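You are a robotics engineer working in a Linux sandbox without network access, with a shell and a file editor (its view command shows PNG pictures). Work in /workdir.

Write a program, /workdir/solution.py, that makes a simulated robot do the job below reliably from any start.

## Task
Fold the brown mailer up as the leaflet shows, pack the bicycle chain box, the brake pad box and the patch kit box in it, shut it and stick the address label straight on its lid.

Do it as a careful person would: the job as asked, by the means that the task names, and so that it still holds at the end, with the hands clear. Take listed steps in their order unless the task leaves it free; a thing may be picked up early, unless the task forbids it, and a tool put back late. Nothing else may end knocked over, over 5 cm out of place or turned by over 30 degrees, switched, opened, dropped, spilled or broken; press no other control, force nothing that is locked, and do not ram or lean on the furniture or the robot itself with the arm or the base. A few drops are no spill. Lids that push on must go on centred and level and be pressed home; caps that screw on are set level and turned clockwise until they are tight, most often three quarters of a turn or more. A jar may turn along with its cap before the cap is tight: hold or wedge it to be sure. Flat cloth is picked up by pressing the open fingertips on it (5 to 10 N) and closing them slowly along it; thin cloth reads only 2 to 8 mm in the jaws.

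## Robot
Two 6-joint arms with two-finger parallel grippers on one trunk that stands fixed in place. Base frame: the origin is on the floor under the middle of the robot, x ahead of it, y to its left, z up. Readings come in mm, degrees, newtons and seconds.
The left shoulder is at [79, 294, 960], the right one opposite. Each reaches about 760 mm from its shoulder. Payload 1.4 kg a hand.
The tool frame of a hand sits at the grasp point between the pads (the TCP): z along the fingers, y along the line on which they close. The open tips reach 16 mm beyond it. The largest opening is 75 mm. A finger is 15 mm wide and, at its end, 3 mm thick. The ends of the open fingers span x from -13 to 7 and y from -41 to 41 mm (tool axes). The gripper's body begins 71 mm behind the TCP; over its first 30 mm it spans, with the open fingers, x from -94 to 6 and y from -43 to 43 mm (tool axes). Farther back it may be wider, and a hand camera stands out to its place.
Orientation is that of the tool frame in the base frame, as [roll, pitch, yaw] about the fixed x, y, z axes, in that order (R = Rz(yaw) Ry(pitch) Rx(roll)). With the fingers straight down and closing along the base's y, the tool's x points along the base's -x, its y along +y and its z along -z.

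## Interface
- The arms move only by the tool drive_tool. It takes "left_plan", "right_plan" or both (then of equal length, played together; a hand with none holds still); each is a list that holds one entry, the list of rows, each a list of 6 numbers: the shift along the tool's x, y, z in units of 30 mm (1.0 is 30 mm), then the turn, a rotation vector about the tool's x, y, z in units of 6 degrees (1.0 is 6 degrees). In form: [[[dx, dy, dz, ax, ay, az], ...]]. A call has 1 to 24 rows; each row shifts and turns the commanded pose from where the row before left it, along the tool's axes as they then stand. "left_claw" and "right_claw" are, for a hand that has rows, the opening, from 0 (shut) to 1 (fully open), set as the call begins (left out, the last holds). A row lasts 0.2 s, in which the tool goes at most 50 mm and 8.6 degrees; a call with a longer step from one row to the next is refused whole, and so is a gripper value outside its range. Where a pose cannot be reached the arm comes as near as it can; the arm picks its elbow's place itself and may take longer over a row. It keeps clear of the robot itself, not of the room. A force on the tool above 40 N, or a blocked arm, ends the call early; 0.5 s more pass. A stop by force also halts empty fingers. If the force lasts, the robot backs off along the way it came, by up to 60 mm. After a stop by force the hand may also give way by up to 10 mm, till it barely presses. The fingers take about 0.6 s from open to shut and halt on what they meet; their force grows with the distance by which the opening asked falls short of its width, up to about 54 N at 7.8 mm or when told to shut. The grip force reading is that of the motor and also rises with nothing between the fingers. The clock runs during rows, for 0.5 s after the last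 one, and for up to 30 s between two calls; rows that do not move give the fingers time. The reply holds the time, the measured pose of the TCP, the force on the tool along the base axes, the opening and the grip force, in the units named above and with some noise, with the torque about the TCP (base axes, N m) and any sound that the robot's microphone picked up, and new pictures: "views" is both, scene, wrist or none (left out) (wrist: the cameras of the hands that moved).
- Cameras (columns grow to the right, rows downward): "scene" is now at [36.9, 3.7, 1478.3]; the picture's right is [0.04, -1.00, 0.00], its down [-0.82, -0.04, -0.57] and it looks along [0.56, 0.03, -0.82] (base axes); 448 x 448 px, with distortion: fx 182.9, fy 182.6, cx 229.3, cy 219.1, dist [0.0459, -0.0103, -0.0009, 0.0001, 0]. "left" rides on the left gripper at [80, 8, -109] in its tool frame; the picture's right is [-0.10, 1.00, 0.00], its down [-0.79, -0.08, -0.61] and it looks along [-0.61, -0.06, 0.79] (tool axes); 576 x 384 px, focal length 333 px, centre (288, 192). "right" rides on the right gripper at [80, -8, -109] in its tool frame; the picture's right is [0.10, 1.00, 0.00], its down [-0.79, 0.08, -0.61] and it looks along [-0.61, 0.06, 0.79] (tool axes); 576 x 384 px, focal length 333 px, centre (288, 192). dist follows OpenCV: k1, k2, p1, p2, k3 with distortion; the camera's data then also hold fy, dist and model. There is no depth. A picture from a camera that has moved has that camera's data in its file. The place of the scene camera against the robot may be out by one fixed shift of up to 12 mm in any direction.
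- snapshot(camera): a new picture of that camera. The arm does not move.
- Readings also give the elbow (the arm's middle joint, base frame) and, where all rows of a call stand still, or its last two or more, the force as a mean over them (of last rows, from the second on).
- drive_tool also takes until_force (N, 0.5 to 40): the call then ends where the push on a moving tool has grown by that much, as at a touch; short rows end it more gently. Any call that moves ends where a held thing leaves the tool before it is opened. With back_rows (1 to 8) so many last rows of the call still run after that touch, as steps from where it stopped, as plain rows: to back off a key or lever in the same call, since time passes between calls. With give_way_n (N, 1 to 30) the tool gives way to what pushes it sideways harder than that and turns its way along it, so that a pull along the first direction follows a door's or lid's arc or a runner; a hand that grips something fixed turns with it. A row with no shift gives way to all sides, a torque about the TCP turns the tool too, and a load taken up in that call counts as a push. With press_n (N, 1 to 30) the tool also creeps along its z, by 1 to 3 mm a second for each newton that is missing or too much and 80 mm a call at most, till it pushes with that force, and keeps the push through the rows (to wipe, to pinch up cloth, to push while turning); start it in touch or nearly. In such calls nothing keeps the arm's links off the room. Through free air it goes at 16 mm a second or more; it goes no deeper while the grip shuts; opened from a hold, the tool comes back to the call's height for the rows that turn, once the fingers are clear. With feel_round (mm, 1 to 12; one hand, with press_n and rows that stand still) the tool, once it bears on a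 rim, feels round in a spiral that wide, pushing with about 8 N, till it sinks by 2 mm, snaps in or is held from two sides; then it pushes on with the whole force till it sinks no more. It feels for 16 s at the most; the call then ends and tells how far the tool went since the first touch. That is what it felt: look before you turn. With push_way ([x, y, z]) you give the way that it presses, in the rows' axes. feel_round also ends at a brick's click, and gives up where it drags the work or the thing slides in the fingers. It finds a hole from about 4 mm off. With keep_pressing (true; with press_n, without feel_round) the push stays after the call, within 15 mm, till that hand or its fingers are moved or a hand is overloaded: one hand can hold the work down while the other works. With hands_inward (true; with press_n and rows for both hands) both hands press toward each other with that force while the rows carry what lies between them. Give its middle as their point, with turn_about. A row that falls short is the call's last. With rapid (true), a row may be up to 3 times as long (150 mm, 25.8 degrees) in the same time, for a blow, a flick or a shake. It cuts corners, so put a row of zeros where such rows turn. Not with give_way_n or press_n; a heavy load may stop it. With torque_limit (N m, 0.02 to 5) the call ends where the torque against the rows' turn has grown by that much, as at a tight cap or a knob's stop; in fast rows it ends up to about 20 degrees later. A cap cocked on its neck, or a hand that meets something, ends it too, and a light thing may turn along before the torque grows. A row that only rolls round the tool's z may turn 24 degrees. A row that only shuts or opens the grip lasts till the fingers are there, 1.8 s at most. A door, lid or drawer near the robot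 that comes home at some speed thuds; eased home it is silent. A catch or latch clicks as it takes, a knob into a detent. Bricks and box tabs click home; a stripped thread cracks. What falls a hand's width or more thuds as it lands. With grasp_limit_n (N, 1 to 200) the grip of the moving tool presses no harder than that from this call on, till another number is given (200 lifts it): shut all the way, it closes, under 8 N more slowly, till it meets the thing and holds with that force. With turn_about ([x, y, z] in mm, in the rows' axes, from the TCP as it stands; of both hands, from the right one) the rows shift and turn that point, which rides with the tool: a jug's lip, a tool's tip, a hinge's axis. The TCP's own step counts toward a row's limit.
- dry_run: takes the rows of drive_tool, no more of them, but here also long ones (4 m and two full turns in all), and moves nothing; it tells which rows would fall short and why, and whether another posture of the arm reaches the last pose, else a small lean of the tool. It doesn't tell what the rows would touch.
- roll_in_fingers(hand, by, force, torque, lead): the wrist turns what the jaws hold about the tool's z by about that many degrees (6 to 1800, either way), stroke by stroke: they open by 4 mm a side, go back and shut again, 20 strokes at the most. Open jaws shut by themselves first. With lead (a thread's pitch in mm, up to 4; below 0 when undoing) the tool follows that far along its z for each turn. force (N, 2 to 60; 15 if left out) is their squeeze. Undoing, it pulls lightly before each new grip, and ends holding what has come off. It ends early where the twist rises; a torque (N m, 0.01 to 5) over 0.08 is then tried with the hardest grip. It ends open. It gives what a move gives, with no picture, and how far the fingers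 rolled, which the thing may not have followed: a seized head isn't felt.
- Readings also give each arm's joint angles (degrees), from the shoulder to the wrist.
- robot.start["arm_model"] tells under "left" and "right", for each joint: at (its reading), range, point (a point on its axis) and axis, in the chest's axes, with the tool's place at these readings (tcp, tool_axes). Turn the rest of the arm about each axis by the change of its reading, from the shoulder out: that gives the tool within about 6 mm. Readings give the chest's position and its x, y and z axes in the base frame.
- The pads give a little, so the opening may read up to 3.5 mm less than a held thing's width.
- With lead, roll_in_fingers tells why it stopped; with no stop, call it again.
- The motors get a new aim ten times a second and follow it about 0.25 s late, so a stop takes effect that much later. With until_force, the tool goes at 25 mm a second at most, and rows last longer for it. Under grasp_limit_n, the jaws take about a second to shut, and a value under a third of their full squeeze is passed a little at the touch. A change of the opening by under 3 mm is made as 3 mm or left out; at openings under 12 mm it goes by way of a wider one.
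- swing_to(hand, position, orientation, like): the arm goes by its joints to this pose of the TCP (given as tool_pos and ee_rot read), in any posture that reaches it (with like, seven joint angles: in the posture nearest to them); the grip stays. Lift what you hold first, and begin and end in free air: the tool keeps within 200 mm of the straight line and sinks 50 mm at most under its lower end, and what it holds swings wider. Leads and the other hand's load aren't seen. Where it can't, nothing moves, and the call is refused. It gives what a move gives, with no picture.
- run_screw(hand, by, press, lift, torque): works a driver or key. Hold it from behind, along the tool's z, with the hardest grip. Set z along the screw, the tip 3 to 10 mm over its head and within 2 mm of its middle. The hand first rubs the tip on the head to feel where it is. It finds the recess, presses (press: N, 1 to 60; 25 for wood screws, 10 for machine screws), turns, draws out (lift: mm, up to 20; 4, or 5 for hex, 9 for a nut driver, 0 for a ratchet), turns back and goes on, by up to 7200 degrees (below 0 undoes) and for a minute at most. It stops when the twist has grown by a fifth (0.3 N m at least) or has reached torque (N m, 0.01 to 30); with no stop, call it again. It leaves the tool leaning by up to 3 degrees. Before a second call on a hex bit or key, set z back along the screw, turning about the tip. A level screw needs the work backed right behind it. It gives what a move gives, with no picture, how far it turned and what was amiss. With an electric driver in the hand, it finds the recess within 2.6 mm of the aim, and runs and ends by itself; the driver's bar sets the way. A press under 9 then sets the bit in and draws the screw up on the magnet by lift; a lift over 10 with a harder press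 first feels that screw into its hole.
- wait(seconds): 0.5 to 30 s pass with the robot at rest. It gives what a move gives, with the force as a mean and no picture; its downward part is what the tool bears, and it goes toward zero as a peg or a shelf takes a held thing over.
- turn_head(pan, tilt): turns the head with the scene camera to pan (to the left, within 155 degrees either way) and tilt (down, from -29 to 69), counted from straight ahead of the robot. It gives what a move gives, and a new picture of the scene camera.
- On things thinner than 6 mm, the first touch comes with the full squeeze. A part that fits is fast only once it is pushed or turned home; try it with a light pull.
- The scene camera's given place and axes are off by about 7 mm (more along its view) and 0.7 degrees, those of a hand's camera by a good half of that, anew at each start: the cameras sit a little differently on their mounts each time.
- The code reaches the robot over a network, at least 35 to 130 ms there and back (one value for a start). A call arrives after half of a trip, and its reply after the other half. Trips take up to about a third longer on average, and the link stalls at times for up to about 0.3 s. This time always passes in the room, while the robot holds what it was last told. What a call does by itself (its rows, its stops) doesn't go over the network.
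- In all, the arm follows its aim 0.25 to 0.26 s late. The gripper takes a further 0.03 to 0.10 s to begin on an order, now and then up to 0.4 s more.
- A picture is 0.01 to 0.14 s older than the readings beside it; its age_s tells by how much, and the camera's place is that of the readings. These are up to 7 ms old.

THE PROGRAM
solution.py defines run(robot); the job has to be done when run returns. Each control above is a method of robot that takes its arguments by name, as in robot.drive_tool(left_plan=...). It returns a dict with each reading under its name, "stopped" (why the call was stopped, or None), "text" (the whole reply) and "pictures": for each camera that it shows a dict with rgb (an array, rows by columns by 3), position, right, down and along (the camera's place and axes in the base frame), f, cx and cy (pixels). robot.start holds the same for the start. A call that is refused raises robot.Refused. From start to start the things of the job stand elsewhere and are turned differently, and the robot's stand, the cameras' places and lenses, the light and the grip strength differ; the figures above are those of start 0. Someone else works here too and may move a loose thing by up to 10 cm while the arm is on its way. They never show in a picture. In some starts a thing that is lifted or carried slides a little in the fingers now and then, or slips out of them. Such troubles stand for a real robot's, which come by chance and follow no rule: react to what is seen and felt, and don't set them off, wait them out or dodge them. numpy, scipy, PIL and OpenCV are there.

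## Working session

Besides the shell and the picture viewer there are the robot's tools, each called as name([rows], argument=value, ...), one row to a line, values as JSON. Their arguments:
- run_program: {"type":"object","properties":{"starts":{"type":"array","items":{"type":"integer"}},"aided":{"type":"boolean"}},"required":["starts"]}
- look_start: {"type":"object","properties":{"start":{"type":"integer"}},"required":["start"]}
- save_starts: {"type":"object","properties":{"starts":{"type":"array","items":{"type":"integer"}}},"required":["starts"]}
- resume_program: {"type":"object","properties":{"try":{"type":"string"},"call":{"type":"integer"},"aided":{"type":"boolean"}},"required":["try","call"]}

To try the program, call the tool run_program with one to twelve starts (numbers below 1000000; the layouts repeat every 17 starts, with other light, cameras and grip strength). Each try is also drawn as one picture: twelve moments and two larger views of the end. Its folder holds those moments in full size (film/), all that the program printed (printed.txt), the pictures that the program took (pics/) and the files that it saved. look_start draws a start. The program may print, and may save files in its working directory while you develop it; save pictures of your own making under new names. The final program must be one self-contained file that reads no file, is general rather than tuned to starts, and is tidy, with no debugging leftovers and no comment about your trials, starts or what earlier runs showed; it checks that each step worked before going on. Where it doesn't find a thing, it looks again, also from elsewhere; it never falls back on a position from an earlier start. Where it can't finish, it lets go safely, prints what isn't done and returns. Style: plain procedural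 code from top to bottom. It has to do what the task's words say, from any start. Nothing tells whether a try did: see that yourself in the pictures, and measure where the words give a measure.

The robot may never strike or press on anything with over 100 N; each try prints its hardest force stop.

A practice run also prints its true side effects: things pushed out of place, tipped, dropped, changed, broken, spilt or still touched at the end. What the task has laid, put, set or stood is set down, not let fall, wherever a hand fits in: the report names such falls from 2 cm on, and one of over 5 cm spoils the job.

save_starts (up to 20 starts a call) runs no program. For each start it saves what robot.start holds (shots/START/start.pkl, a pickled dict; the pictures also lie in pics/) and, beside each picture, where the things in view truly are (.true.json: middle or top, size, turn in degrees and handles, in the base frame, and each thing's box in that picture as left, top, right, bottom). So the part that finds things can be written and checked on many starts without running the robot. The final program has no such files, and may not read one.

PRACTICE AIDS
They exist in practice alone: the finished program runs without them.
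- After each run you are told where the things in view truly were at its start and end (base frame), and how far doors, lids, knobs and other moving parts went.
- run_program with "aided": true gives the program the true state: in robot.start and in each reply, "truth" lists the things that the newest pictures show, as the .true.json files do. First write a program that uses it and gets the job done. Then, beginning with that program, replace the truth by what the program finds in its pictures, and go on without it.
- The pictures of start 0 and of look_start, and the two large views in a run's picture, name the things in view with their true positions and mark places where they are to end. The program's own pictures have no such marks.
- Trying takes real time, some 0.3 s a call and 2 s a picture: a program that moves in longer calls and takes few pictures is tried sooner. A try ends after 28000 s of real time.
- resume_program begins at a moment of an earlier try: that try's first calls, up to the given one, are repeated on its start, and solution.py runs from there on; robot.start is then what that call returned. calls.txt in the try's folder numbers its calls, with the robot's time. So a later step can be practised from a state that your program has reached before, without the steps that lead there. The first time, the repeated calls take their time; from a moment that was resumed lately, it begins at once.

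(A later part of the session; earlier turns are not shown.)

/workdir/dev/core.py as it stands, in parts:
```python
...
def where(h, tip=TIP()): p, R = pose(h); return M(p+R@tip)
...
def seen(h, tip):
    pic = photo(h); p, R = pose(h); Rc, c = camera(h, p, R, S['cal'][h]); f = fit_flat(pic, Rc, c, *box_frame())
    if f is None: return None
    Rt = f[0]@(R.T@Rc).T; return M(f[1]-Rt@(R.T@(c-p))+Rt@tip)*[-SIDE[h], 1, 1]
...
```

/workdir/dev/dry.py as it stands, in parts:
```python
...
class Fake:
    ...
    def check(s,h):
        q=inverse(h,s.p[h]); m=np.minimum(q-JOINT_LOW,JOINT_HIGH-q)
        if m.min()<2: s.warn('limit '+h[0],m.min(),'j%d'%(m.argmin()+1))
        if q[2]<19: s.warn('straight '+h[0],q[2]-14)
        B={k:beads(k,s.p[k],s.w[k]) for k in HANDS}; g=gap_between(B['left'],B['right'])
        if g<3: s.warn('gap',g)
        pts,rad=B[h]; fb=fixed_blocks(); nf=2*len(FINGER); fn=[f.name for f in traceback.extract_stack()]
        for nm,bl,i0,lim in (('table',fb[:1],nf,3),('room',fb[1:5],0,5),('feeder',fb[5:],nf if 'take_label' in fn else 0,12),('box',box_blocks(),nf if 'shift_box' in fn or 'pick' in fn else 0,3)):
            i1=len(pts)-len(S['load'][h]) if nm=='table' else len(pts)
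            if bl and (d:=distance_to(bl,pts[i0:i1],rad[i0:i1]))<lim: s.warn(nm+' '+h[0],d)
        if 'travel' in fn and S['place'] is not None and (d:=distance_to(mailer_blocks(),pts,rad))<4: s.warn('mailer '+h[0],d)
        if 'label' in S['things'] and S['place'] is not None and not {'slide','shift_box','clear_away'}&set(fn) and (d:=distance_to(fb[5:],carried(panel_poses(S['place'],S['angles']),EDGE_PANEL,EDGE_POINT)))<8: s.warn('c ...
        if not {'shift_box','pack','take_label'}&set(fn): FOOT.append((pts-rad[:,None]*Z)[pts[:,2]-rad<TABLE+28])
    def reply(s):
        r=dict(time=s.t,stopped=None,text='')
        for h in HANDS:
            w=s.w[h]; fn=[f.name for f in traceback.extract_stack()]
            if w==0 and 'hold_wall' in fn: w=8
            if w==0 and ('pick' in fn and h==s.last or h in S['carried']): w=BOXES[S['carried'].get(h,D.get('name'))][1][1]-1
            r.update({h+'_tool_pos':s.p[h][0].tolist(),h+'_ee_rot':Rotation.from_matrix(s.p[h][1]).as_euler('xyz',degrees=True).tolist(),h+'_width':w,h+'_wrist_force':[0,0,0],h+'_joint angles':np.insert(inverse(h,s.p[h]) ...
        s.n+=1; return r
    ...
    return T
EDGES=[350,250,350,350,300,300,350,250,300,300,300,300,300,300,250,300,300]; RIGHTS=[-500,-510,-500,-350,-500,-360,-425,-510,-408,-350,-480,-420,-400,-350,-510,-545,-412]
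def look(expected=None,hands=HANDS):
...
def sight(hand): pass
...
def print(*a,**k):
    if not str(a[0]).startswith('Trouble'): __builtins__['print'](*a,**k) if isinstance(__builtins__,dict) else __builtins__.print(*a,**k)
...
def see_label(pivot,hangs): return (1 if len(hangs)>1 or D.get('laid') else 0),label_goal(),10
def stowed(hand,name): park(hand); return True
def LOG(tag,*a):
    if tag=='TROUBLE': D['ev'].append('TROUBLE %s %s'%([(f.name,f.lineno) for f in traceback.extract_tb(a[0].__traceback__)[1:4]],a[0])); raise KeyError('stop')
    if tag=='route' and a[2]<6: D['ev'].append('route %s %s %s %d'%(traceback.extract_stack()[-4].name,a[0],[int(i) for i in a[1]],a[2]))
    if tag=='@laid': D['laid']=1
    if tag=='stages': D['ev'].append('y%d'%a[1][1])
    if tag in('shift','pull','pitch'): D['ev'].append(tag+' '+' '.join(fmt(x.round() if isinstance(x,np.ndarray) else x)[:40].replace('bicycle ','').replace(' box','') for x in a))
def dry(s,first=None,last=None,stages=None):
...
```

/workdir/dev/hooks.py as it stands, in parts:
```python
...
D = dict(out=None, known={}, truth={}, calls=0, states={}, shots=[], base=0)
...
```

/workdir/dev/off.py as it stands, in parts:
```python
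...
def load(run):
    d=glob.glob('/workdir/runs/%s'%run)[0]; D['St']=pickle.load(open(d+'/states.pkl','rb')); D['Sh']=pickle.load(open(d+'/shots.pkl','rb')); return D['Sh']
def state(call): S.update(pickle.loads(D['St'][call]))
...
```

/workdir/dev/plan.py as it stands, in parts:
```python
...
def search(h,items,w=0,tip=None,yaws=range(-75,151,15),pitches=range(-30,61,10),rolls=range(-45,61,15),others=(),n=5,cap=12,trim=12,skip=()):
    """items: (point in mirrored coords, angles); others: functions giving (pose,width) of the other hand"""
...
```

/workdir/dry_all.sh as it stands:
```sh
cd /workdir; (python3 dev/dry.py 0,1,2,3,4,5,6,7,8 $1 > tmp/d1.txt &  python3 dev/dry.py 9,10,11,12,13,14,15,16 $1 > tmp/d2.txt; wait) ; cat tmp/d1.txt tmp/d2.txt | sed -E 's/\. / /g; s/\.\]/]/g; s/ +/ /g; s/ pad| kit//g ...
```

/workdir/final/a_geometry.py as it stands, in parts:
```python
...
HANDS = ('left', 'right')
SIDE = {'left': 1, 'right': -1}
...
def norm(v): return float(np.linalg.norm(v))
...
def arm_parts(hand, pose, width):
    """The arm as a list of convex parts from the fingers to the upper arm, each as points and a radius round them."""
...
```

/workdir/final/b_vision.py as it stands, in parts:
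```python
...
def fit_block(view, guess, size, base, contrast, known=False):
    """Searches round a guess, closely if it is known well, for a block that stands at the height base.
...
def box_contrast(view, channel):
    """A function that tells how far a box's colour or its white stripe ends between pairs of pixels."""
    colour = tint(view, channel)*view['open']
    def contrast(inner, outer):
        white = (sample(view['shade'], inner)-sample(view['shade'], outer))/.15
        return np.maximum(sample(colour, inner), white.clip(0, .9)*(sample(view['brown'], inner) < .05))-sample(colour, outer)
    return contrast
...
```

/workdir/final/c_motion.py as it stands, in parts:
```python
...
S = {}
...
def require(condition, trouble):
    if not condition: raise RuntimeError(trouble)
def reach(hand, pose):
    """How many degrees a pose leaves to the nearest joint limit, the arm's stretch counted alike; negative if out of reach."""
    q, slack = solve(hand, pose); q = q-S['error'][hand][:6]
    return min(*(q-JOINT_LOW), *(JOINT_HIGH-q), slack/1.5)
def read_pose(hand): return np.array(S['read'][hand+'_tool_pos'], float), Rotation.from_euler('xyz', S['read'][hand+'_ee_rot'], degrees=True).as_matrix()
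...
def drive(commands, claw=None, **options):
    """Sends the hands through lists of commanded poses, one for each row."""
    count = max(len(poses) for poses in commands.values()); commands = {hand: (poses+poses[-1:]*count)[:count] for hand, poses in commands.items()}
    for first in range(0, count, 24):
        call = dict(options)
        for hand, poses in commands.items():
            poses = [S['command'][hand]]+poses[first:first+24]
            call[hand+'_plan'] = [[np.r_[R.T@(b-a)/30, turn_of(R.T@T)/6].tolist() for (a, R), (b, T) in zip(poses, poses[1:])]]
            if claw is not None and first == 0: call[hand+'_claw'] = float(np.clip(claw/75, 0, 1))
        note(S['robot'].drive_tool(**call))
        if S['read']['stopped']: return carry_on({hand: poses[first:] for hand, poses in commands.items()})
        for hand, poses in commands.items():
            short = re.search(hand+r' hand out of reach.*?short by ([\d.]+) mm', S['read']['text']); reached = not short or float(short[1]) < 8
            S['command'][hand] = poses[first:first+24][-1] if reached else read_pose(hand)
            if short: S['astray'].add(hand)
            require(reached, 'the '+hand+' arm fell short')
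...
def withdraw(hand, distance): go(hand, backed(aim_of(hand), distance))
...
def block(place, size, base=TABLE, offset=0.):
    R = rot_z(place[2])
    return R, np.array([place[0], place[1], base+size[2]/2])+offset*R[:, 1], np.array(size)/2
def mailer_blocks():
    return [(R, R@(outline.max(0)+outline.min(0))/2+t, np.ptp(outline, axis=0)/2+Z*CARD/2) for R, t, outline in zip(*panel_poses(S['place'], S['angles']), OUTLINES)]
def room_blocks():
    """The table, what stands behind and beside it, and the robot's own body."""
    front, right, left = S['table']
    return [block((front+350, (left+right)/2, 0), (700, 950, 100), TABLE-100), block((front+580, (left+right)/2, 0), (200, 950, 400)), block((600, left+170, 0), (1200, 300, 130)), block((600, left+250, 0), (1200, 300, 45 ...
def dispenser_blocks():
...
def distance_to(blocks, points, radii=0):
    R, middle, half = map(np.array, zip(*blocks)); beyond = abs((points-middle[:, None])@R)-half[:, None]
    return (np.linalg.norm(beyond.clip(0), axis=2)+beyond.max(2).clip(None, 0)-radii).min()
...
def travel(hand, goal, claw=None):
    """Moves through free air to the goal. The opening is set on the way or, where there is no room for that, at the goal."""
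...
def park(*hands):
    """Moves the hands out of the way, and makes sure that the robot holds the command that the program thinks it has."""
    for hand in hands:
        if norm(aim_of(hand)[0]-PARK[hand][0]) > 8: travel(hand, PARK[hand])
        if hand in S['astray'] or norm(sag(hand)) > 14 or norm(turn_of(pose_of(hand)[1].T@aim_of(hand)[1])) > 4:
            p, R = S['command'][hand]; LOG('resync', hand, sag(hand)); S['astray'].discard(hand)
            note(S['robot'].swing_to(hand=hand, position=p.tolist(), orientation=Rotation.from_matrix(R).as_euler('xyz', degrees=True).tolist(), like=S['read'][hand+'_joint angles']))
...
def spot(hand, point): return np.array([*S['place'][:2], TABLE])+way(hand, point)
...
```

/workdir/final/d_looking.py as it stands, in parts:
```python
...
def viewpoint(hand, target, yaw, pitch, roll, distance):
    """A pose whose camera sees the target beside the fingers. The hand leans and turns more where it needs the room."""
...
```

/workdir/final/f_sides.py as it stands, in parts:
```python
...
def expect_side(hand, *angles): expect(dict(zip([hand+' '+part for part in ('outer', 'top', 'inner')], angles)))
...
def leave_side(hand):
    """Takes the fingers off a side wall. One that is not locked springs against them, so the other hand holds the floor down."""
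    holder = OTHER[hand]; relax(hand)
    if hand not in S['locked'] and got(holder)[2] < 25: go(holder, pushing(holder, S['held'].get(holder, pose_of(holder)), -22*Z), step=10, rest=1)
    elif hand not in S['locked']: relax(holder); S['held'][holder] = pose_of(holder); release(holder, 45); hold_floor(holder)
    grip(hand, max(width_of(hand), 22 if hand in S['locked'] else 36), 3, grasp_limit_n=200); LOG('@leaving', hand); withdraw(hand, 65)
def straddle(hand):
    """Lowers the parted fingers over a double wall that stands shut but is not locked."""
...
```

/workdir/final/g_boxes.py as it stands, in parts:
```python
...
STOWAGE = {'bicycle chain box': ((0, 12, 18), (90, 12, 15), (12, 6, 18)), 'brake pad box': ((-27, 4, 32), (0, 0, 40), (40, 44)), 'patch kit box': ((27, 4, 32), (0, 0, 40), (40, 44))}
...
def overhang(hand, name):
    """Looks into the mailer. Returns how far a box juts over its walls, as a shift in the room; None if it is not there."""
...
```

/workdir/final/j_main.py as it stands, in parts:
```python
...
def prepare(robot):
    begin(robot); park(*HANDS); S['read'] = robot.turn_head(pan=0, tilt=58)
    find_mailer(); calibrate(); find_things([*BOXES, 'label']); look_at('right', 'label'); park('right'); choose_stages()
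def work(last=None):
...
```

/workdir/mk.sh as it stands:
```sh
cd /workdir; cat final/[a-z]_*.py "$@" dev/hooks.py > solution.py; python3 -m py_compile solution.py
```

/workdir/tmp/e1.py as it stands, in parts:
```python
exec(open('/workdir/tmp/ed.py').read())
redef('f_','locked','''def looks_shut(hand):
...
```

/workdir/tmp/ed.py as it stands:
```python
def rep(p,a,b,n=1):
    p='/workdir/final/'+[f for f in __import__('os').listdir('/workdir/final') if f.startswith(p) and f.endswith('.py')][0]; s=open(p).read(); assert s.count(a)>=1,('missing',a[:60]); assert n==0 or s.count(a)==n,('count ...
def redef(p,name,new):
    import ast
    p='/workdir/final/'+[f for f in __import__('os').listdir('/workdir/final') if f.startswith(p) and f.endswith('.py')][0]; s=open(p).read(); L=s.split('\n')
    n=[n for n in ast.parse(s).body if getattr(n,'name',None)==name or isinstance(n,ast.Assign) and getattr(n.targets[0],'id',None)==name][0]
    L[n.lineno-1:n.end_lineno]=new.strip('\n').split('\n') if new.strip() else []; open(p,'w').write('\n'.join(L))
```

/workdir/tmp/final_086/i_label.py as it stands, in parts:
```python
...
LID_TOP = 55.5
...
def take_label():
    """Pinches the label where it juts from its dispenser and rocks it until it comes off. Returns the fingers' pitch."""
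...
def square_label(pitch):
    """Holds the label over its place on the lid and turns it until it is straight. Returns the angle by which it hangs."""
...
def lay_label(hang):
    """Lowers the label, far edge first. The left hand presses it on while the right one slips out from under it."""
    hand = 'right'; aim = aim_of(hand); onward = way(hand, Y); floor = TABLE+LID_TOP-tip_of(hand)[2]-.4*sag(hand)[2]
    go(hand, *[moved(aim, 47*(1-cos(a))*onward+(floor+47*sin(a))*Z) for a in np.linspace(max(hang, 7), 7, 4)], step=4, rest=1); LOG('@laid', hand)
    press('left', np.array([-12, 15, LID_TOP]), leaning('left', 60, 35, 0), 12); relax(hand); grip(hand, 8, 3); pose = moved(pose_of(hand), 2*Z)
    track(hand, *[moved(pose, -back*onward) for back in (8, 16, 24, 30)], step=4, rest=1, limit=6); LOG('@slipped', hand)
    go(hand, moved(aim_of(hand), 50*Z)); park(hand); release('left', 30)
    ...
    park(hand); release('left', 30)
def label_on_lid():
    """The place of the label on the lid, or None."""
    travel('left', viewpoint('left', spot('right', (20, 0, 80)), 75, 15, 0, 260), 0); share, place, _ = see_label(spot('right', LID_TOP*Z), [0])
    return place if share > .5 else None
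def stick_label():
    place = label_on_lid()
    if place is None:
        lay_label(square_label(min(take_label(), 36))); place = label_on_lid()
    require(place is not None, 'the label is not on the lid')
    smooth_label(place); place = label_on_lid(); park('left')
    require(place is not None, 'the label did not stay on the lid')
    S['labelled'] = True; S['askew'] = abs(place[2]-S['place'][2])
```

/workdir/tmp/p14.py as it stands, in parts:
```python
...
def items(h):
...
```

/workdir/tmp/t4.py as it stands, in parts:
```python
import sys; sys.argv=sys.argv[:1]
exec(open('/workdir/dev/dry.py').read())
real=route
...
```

```bash
cd /workdir && cat > tmp/e.py <<'E'
exec(open('/workdir/tmp/ed.py').read())
rep('c_',"""        for hand, poses in commands.items():
            short = re.search(hand+r' hand out of reach.*?short by ([\\d.]+) mm', S['read']['text']); reached = not short or float(short[1]) < 8
            S['command'][hand] = poses[first:first+24][-1] if reached else read_pose(hand)
            if short: S['astray'].add(hand)
            require(reached, 'the '+hand+' arm fell short')
""","""        short = {hand: float(mm) for hand, mm in re.findall(r'(left|right) hand out of reach.*?short by ([\\d.]+) mm', S['read']['text'])}; S['astray'].update(short)
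        S['command'].update({hand: poses[first:first+24][-1] if short.get(hand, 0) < 8 else read_pose(hand) for hand, poses in commands.items()})
        require(max(short.values(), default=0) < 8, 'an arm fell short of its pose')
""")
rep('f_',"LOG('@leaving', hand); withdraw(hand, 65)","LOG('@leaving', hand); withdraw(hand, 65)\n    if hand not in S['locked']: expect_side(hand, 65, 65, 70)")
s=open('/workdir/dev/dry.py').read()
s=s.replace("r=dict(time=s.t,stopped=None,text='')","r=dict(time=s.t,stopped=None,text='click' if 'lock_side' in [f.name for f in traceback.extract_stack()] else '')")
s=s.replace("def stowed(hand,name): park(hand); return True","def overhang(hand,name): travel(hand, viewpoint(hand, spot('right', STOWAGE[name][0]), 10, 0, 0, 300), 0); return 0*X\ndef fit_block(v,g,*a): return g,1\ndef box_contrast(*a): pass\ndef sight(hand,s=1): pass")
s=s.replace("('room',fb[1:5],0,5),('feeder',fb[5:]","('room',fb[1:7],0,5),('feeder',fb[7:]").replace("distance_to(fb[5:],carried","distance_to(fb[7:],carried")
s=s.replace("RIGHTS=[-500,-510,-500,-350,-500,-360,-425,-510,-408,-350,-480,-420,-400,-350,-510,-545,-412]","RIGHTS=[-445,-515,-488,-350,-462,-395,-425,-510,-404,-366,-480,-405,-402,-364,-484,-548,-412]")
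open('/workdir/dev/dry.py','w').write(s)
E
python3 tmp/e.py; time sh dry_all.sh
```

```text
== 0 calls 526 t 974 y76 | shift brake [481 412 -81] 0 [480 420 0] | route raise_walls right [0, 7, 1] -19 | pitch 28 15.2
 card-feeder travel 0; room r raise_walls>travel -19; room r raise_walls -17; room r stick_label>lay_label -1
== 1 calls 548 t 1005 y76 | shift chain [367 281 -141] 0 [540 340 -30] | shift brake [512 241 -166] 0 [540 240 -60] | route raise_walls right [0, 7, 1] -19 | shift patch [328 -309 -10] 10 [340 -300 -30] | pitch 46 8.4
 room r raise_walls>travel -19; room r raise_walls -17; feeder r shift_box>pick 2; feeder r shift_box>set_down 0; room r stick_label>lay_label 1
== 2 calls 537 t 991 y76 | shift chain [426 272 -77] 0 [540 360 -30] | route raise_walls right [0, 7, 1] -19 | shift brake [560 260 -150] 10 [560 260 0] | pitch 28 16.0
 room r raise_walls>travel -19; room r raise_walls -17; room r stick_label>lay_label -1
== 3 calls 525 t 973 y76 | shift patch [432 -236 -165] 0 [440 -280 0] | route raise_walls right [0, 7, 1] -19 | pitch 28 13.1
 room r raise_walls>travel -19; room r raise_walls -17; room r stick_label>lay_label -1
== 4 calls 525 t 973 y76 | shift chain [457 357 -156] 0 [450 420 0] | route raise_walls right [0, 7, 1] -19 | pitch 28 12.6
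 room r raise_walls>travel -19; room r raise_walls -17; room r stick_label>lay_label -1
== 5 calls 530 t 985 y76 | shift brake [359 370 -67] 0 [350 420 0] | route raise_walls right [0, 7, 1] -19 | pull chain [641 286 -68] | pitch 28 14.6
 room r raise_walls>travel -19; room r raise_walls -17; room r stick_label>lay_label -1
== 6 calls 584 t 1138 y76 | shift patch [444 -169 -140] 0 [440 -280 0] | route raise_walls right [0, 7, 1] -19 | pull brake [626 315 -103] | shift brake [536 313 -103] 0 [520 320 0] | pitch 28 14.5
 room r raise_walls>travel -19; room r raise_walls -17; room r stick_label>lay_label -1
== 7 calls 559 t 1041 y86 | shift chain [360 280 -56] 0 [540 280 -30] | shift brake [469 208 -97] 0 [540 360 -30] | route raise_walls right [0, 7, 1] -19 | shift brake [540 360 -30] 10 [540 360 0] | pitch 40 8.6
 feeder r bring_to>slide 8; room r raise_walls>travel -19; room r raise_walls -17; room r fold_front 2; room r stick_label>square_label 4; room r stick_label>lay_label -1
== 8 calls 538 t 993 y76 | shift chain [405 350 -73] 0 [410 420 0] | shift patch [435 -244 -168] 10 [430 -280 0] | route raise_walls right [0, 7, 1] -15 | pitch 28 11.9
 room r raise_walls>travel -15; room r raise_walls -13; room r stick_label>lay_label -1
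== 9 calls 548 t 1023 y76 | shift brake [377 361 -174] 0 [370 420 0] | shift patch [438 -170 -178] 20 [430 -280 0] | route raise_walls right [0, 7, 1] -19 | pitch 28 6.4 | route take_label right [0, 7, 1] -10
 feeder r shift_box>pick 9; room r raise_walls>travel -19; room r raise_walls -17; gap take_label>travel -13; gap stick_label>take_label -6; room r stick_label>lay_label -1
== 10 calls 537 t 992 y76 | shift brake [435 343 -25] 0 [530 340 0] | route raise_walls right [0, 7, 1] -19 | shift chain [598 227 -74] 30 [610 220 0] | pitch 28 16.8
 room r raise_walls>travel -19; room r raise_walls -17; room r stick_label>lay_label -1
== 11 calls 536 t 987 y76 | shift brake [434 372 -51] 0 [430 420 0] | shift patch [333 -180 -81] 0 [350 -280 0] | route raise_walls right [0, 7, 1] -19 | pitch 28 15.3
 room r raise_walls>travel -19; room r raise_walls -17; room r stick_label>lay_label -1
== 12 calls 542 t 1003 y76 | shift patch [405 -228 -153] 0 [410 -280 0] | route raise_walls right [0, 7, 1] -19 | pull brake [646 288 -110] | shift brake [556 290 -110] 0 [530 280 0] | pitch 28 6.2
 room r raise_walls>travel -19; room r raise_walls -17; room r stick_label>lay_label -1
== 13 calls 538 t 994 y76 | shift chain [384 372 -35] 0 [390 420 0] | shift patch [389 -115 -169] 10 [390 -280 0] | route raise_walls right [0, 7, 1] -18 | pitch 28 11.9
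 room r raise_walls>travel -18; room r raise_walls -16; room r stick_label>lay_label -1
== 14 calls 536 t 990 y76 | shift chain [347 275 -16] 0 [540 280 30] | shift brake [479 351 -106] 0 [520 400 0] | route raise_walls right [0, 7, 1] -19 | pitch 28 15.3
 room r raise_walls>travel -19; room r raise_walls -17; room r stick_label>lay_label -1
== 15 calls 536 t 987 y36 | shift chain [395 282 -135] 20 [570 340 0] | route raise_walls right [0, 7, 1] -19 | shift brake [511 257 -126] 0 [510 260 0] | pitch 28 13.5
 box l raise_walls>press 0; room r raise_walls>travel -19; room r raise_walls -17
== 16 calls 537 t 990 y76 | shift chain [420 349 -180] 0 [410 420 0] | shift patch [367 -165 -62] 0 [370 -280 0] | route raise_walls right [0, 7, 1] -19 | pitch 28 8.1 | route take_label right [0, 7, 1] -3
 room r raise_walls>travel -19; room r raise_walls -17; gap stick_label>take_label 0; room r stick_label>lay_label -1
real	2m51.107s
user	5m9.811s
sys	0m2.256s
```

```bash
cd /workdir && cat > tmp/q.py <<'E'
exec(open('/workdir/dev/off.py').read())
from scipy.optimize import differential_evolution
out=[(h,p,'short' in t) for h,p,t in pickle.load(open('/workdir/runs/087_start1/dry.pkl','rb')) if 'another' not in t]
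B=[block((0, 0, 0), size, 0) for size in ((160, 160, 1500), (340, 850, 858), (220, 620, 990))]; seen=set()
for r in ('086_start1','086_start9','086_start14','078*'):
    try: load(r)
    except Exception: continue
    for c in D['St']:
        state(c)
        if 'command' not in S or 'short' in S['read'].get('text','') or (r=='086_start1' and c>749): continue
        for h in HANDS:
            p=S['command'][h]; k=(h,*(p[0]/8).round())
            if k in seen: continue
            seen.add(k); parts=arm_parts(h,p,40); d=[[distance_to([b],P,rr) for P,rr in parts] for b in B]
            if np.min(d)<12:
                out.append((h,p,False))
                if np.min(d)<-8: print(r,c,h,p[0],np.unravel_index(np.argmin(d),(3,len(parts))),np.min(d))
bad=np.array([o[2] for o in out]); P=[]; print(len(out))
for hand,pose,t in out:
    s=SIDE[hand]; parts=arm_parts(hand,pose,75)[:-1]
    P.append((np.vstack([p for p,r in parts])*[1,s,1],np.concatenate([[r]*len(p) for p,r in parts])))
ids=np.concatenate([[i]*len(p) for i,(p,r) in enumerate(parts)])
keep=(np.arange(len(ids))%3==0)|(ids>2); pts=np.array([p for p,r in P])[:,keep].astype(np.float32); rad=P[0][1][keep]; ids=ids[keep]
def box(x1,y0,y1,z0,z1):
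    d=np.stack([pts[...,0]-x1,np.maximum(y0-pts[...,1],pts[...,1]-y1),np.maximum(z0-pts[...,2],pts[...,2]-z1)],-1)
    return np.linalg.norm(d.clip(0),axis=2)+d.max(2).clip(None,0)-rad
def d(x): return np.minimum.reduce([box(x[0],x[6],x[1],0,x[2]),box(x[3],x[7],x[4],0,x[5]),box(x[8],-999,999,0,x[9])])
def loss(x):
    m=d(x).min(1); return np.log1p(np.exp(np.clip(np.where(bad,m,-m)/4,-30,4))).sum()
r=differential_evolution(loss,[(100,220),(300,500),(780,920),(60,160),(280,400),(900,1050),(-100,250),(-100,280),(80,200),(750,920)],maxiter=60,popsize=8,seed=0,tol=1e-3)
print(r.x,r.fun); a=d(r.x); m=a.min(1); print('wrong',((m<0)!=bad).sum(),'by',np.bincount(ids[a.argmin(1)][bad]),'missed',np.sort(m[bad])[-12:],'false',np.sort(m[~bad])[:12],ids[a.argmin(1)][~bad][np.argsort(m[~bad])[:12]])
E
time python3 tmp/q.py
```

```text
086_start1 749 right [ 317.7 -309.3  824.6] (np.int64(1), np.int64(4)) -12.056221277514567
086_start9 148 right [245.7 -57.3 840.1] (np.int64(2), np.int64(6)) -25.741799774183903
086_start14 179 right [257.7 -76.  830.4] (np.int64(2), np.int64(6)) -18.176270803792878
545
[162.5 434.8 855.2 123.9 317.6 984.4  -3.1 251.4 172.4 795.8] 28.55675274777716
wrong 8 by [12 15  0  0 54] missed [-3.2 -3.  -3.  -2.9 -2.2 -2.1 -1.9 -1.2  0.5  2.   3.8  6.1] false [-4.5 -1.9 -0.9 -0.1  0.3  0.3  0.5  1.2  1.2  2.4  2.9  3.4] [4 1 1 4 4 4 4 4 4 1 1 4]
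real	0m54.610s
user	0m56.693s
sys	0m0.124s
```

```bash
cd /workdir && cat > tmp/e.py <<'E'
exec(open('/workdir/tmp/ed.py').read())
rep('c_',"*[block((0, 0, 0), size, 0) for size in ((160, 160, 1500), (340, 850, 858), (220, 620, 990))]]","*BODY]")
rep('c_',"def mailer_blocks():","BODY = [block((0, 0, 0), (160, 160, 1500), 0), block((0, 0, 0), (334, 872, 856), 0), block((60, 290, 0), (128, 76, 986), 0), block((60, -290, 0), (128, 76, 986), 0)]\ndef mailer_blocks():")
s=open('/workdir/dev/dry.py').read()
s=s.replace("fb[1:7]","fb[1:8]").replace("fb[7:]","fb[8:]")
open('/workdir/dev/dry.py','w').write(s)
E
python3 tmp/e.py; (python3 dev/dry.py 9,1 > tmp/d1.txt & python3 dev/dry.py 16,7 > tmp/d2.txt; wait); cat tmp/d1.txt tmp/d2.txt
```

```text
== 9 calls 547 t 1023  y76 | shift brake pad [ 377. 361. -174.] 0 [370. 420. 0.] | shift patch kit [ 438. -170. -178.] 20 [ 430. -280. 0.] | pitch 28 7.5 | route take_label right [0, 7, 1] -10
    feeder r shift_box>pick 9; gap take_label>travel -13; gap stick_label>take_label -6
== 1 calls 547 t 1004  y76 | shift chain [ 367. 281. -141.] 0 [540. 340. -30.] | shift brake pad [ 512. 241. -166.] 0 [540. 240. -60.] | shift patch kit [ 328. -309. -10.] 10 [ 340. -300. -30.] | pitch 46 8.4
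    feeder r shift_box>pick 2; feeder r shift_box>set_down 0
== 16 calls 536 t 989  y76 | shift chain [ 420. 349. -180.] 0 [410. 420. 0.] | shift patch kit [ 367. -165. -62.] 0 [ 370. -280. 0.] | pitch 28 8.1 | route take_label right [0, 7, 1] -3
    gap stick_label>take_label 0
== 7 calls 558 t 1039  y86 | shift chain [360. 280. -56.] 0 [540. 280. -30.] | shift brake pad [469. 208. -97.] 0 [540. 360. -30.] | shift brake pad [540. 360. -30.] 10 [540. 360. 0.] | pitch 40 8.6
    feeder r bring_to>slide 8
```

```bash
cd /workdir && cat > tmp/e.py <<'E'
exec(open('/workdir/tmp/ed.py').read())
redef('i_','label_on_lid','''
def watch_lid(): travel('left', viewpoint('left', spot('right', (20, 0, 80)), 75, 15, 0, 260), 0)
def label_on_lid():
    """The place of the label on the lid, or None."""
    watch_lid(); share, place, _ = see_label(spot('right', LID_TOP*Z), [0])
    return place if share > .5 else None
''')
rep('i_',"        lay_label(square_label(min(take_label(), 36))); place = label_on_lid()","        park('left'); pitch = take_label(); park('right'); watch_lid(); lay_label(square_label(min(pitch, 36))); place = label_on_lid()")
E
python3 tmp/e.py; cat > dev/f2.py <<'E'
def main(robot):
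    D['strict']=0; D['tries']=3; prepare(robot); work()
E
(python3 dev/dry.py 9 > tmp/d1.txt & python3 dev/dry.py 16 > tmp/d2.txt; wait); cat tmp/d1.txt tmp/d2.txt; sh mk.sh dev/f2.py
```

```text
== 9 calls 549 t 1027  y76 | shift brake pad [ 377. 361. -174.] 0 [370. 420. 0.] | shift patch kit [ 438. -170. -178.] 20 [ 430. -280. 0.] | pitch 28 7.5
    feeder r shift_box>pick 9
== 16 calls 539 t 997  y76 | shift chain [ 420. 349. -180.] 0 [410. 420. 0.] | shift patch kit [ 367. -165. -62.] 0 [ 370. -280. 0.] | pitch 28 8.1
    
```

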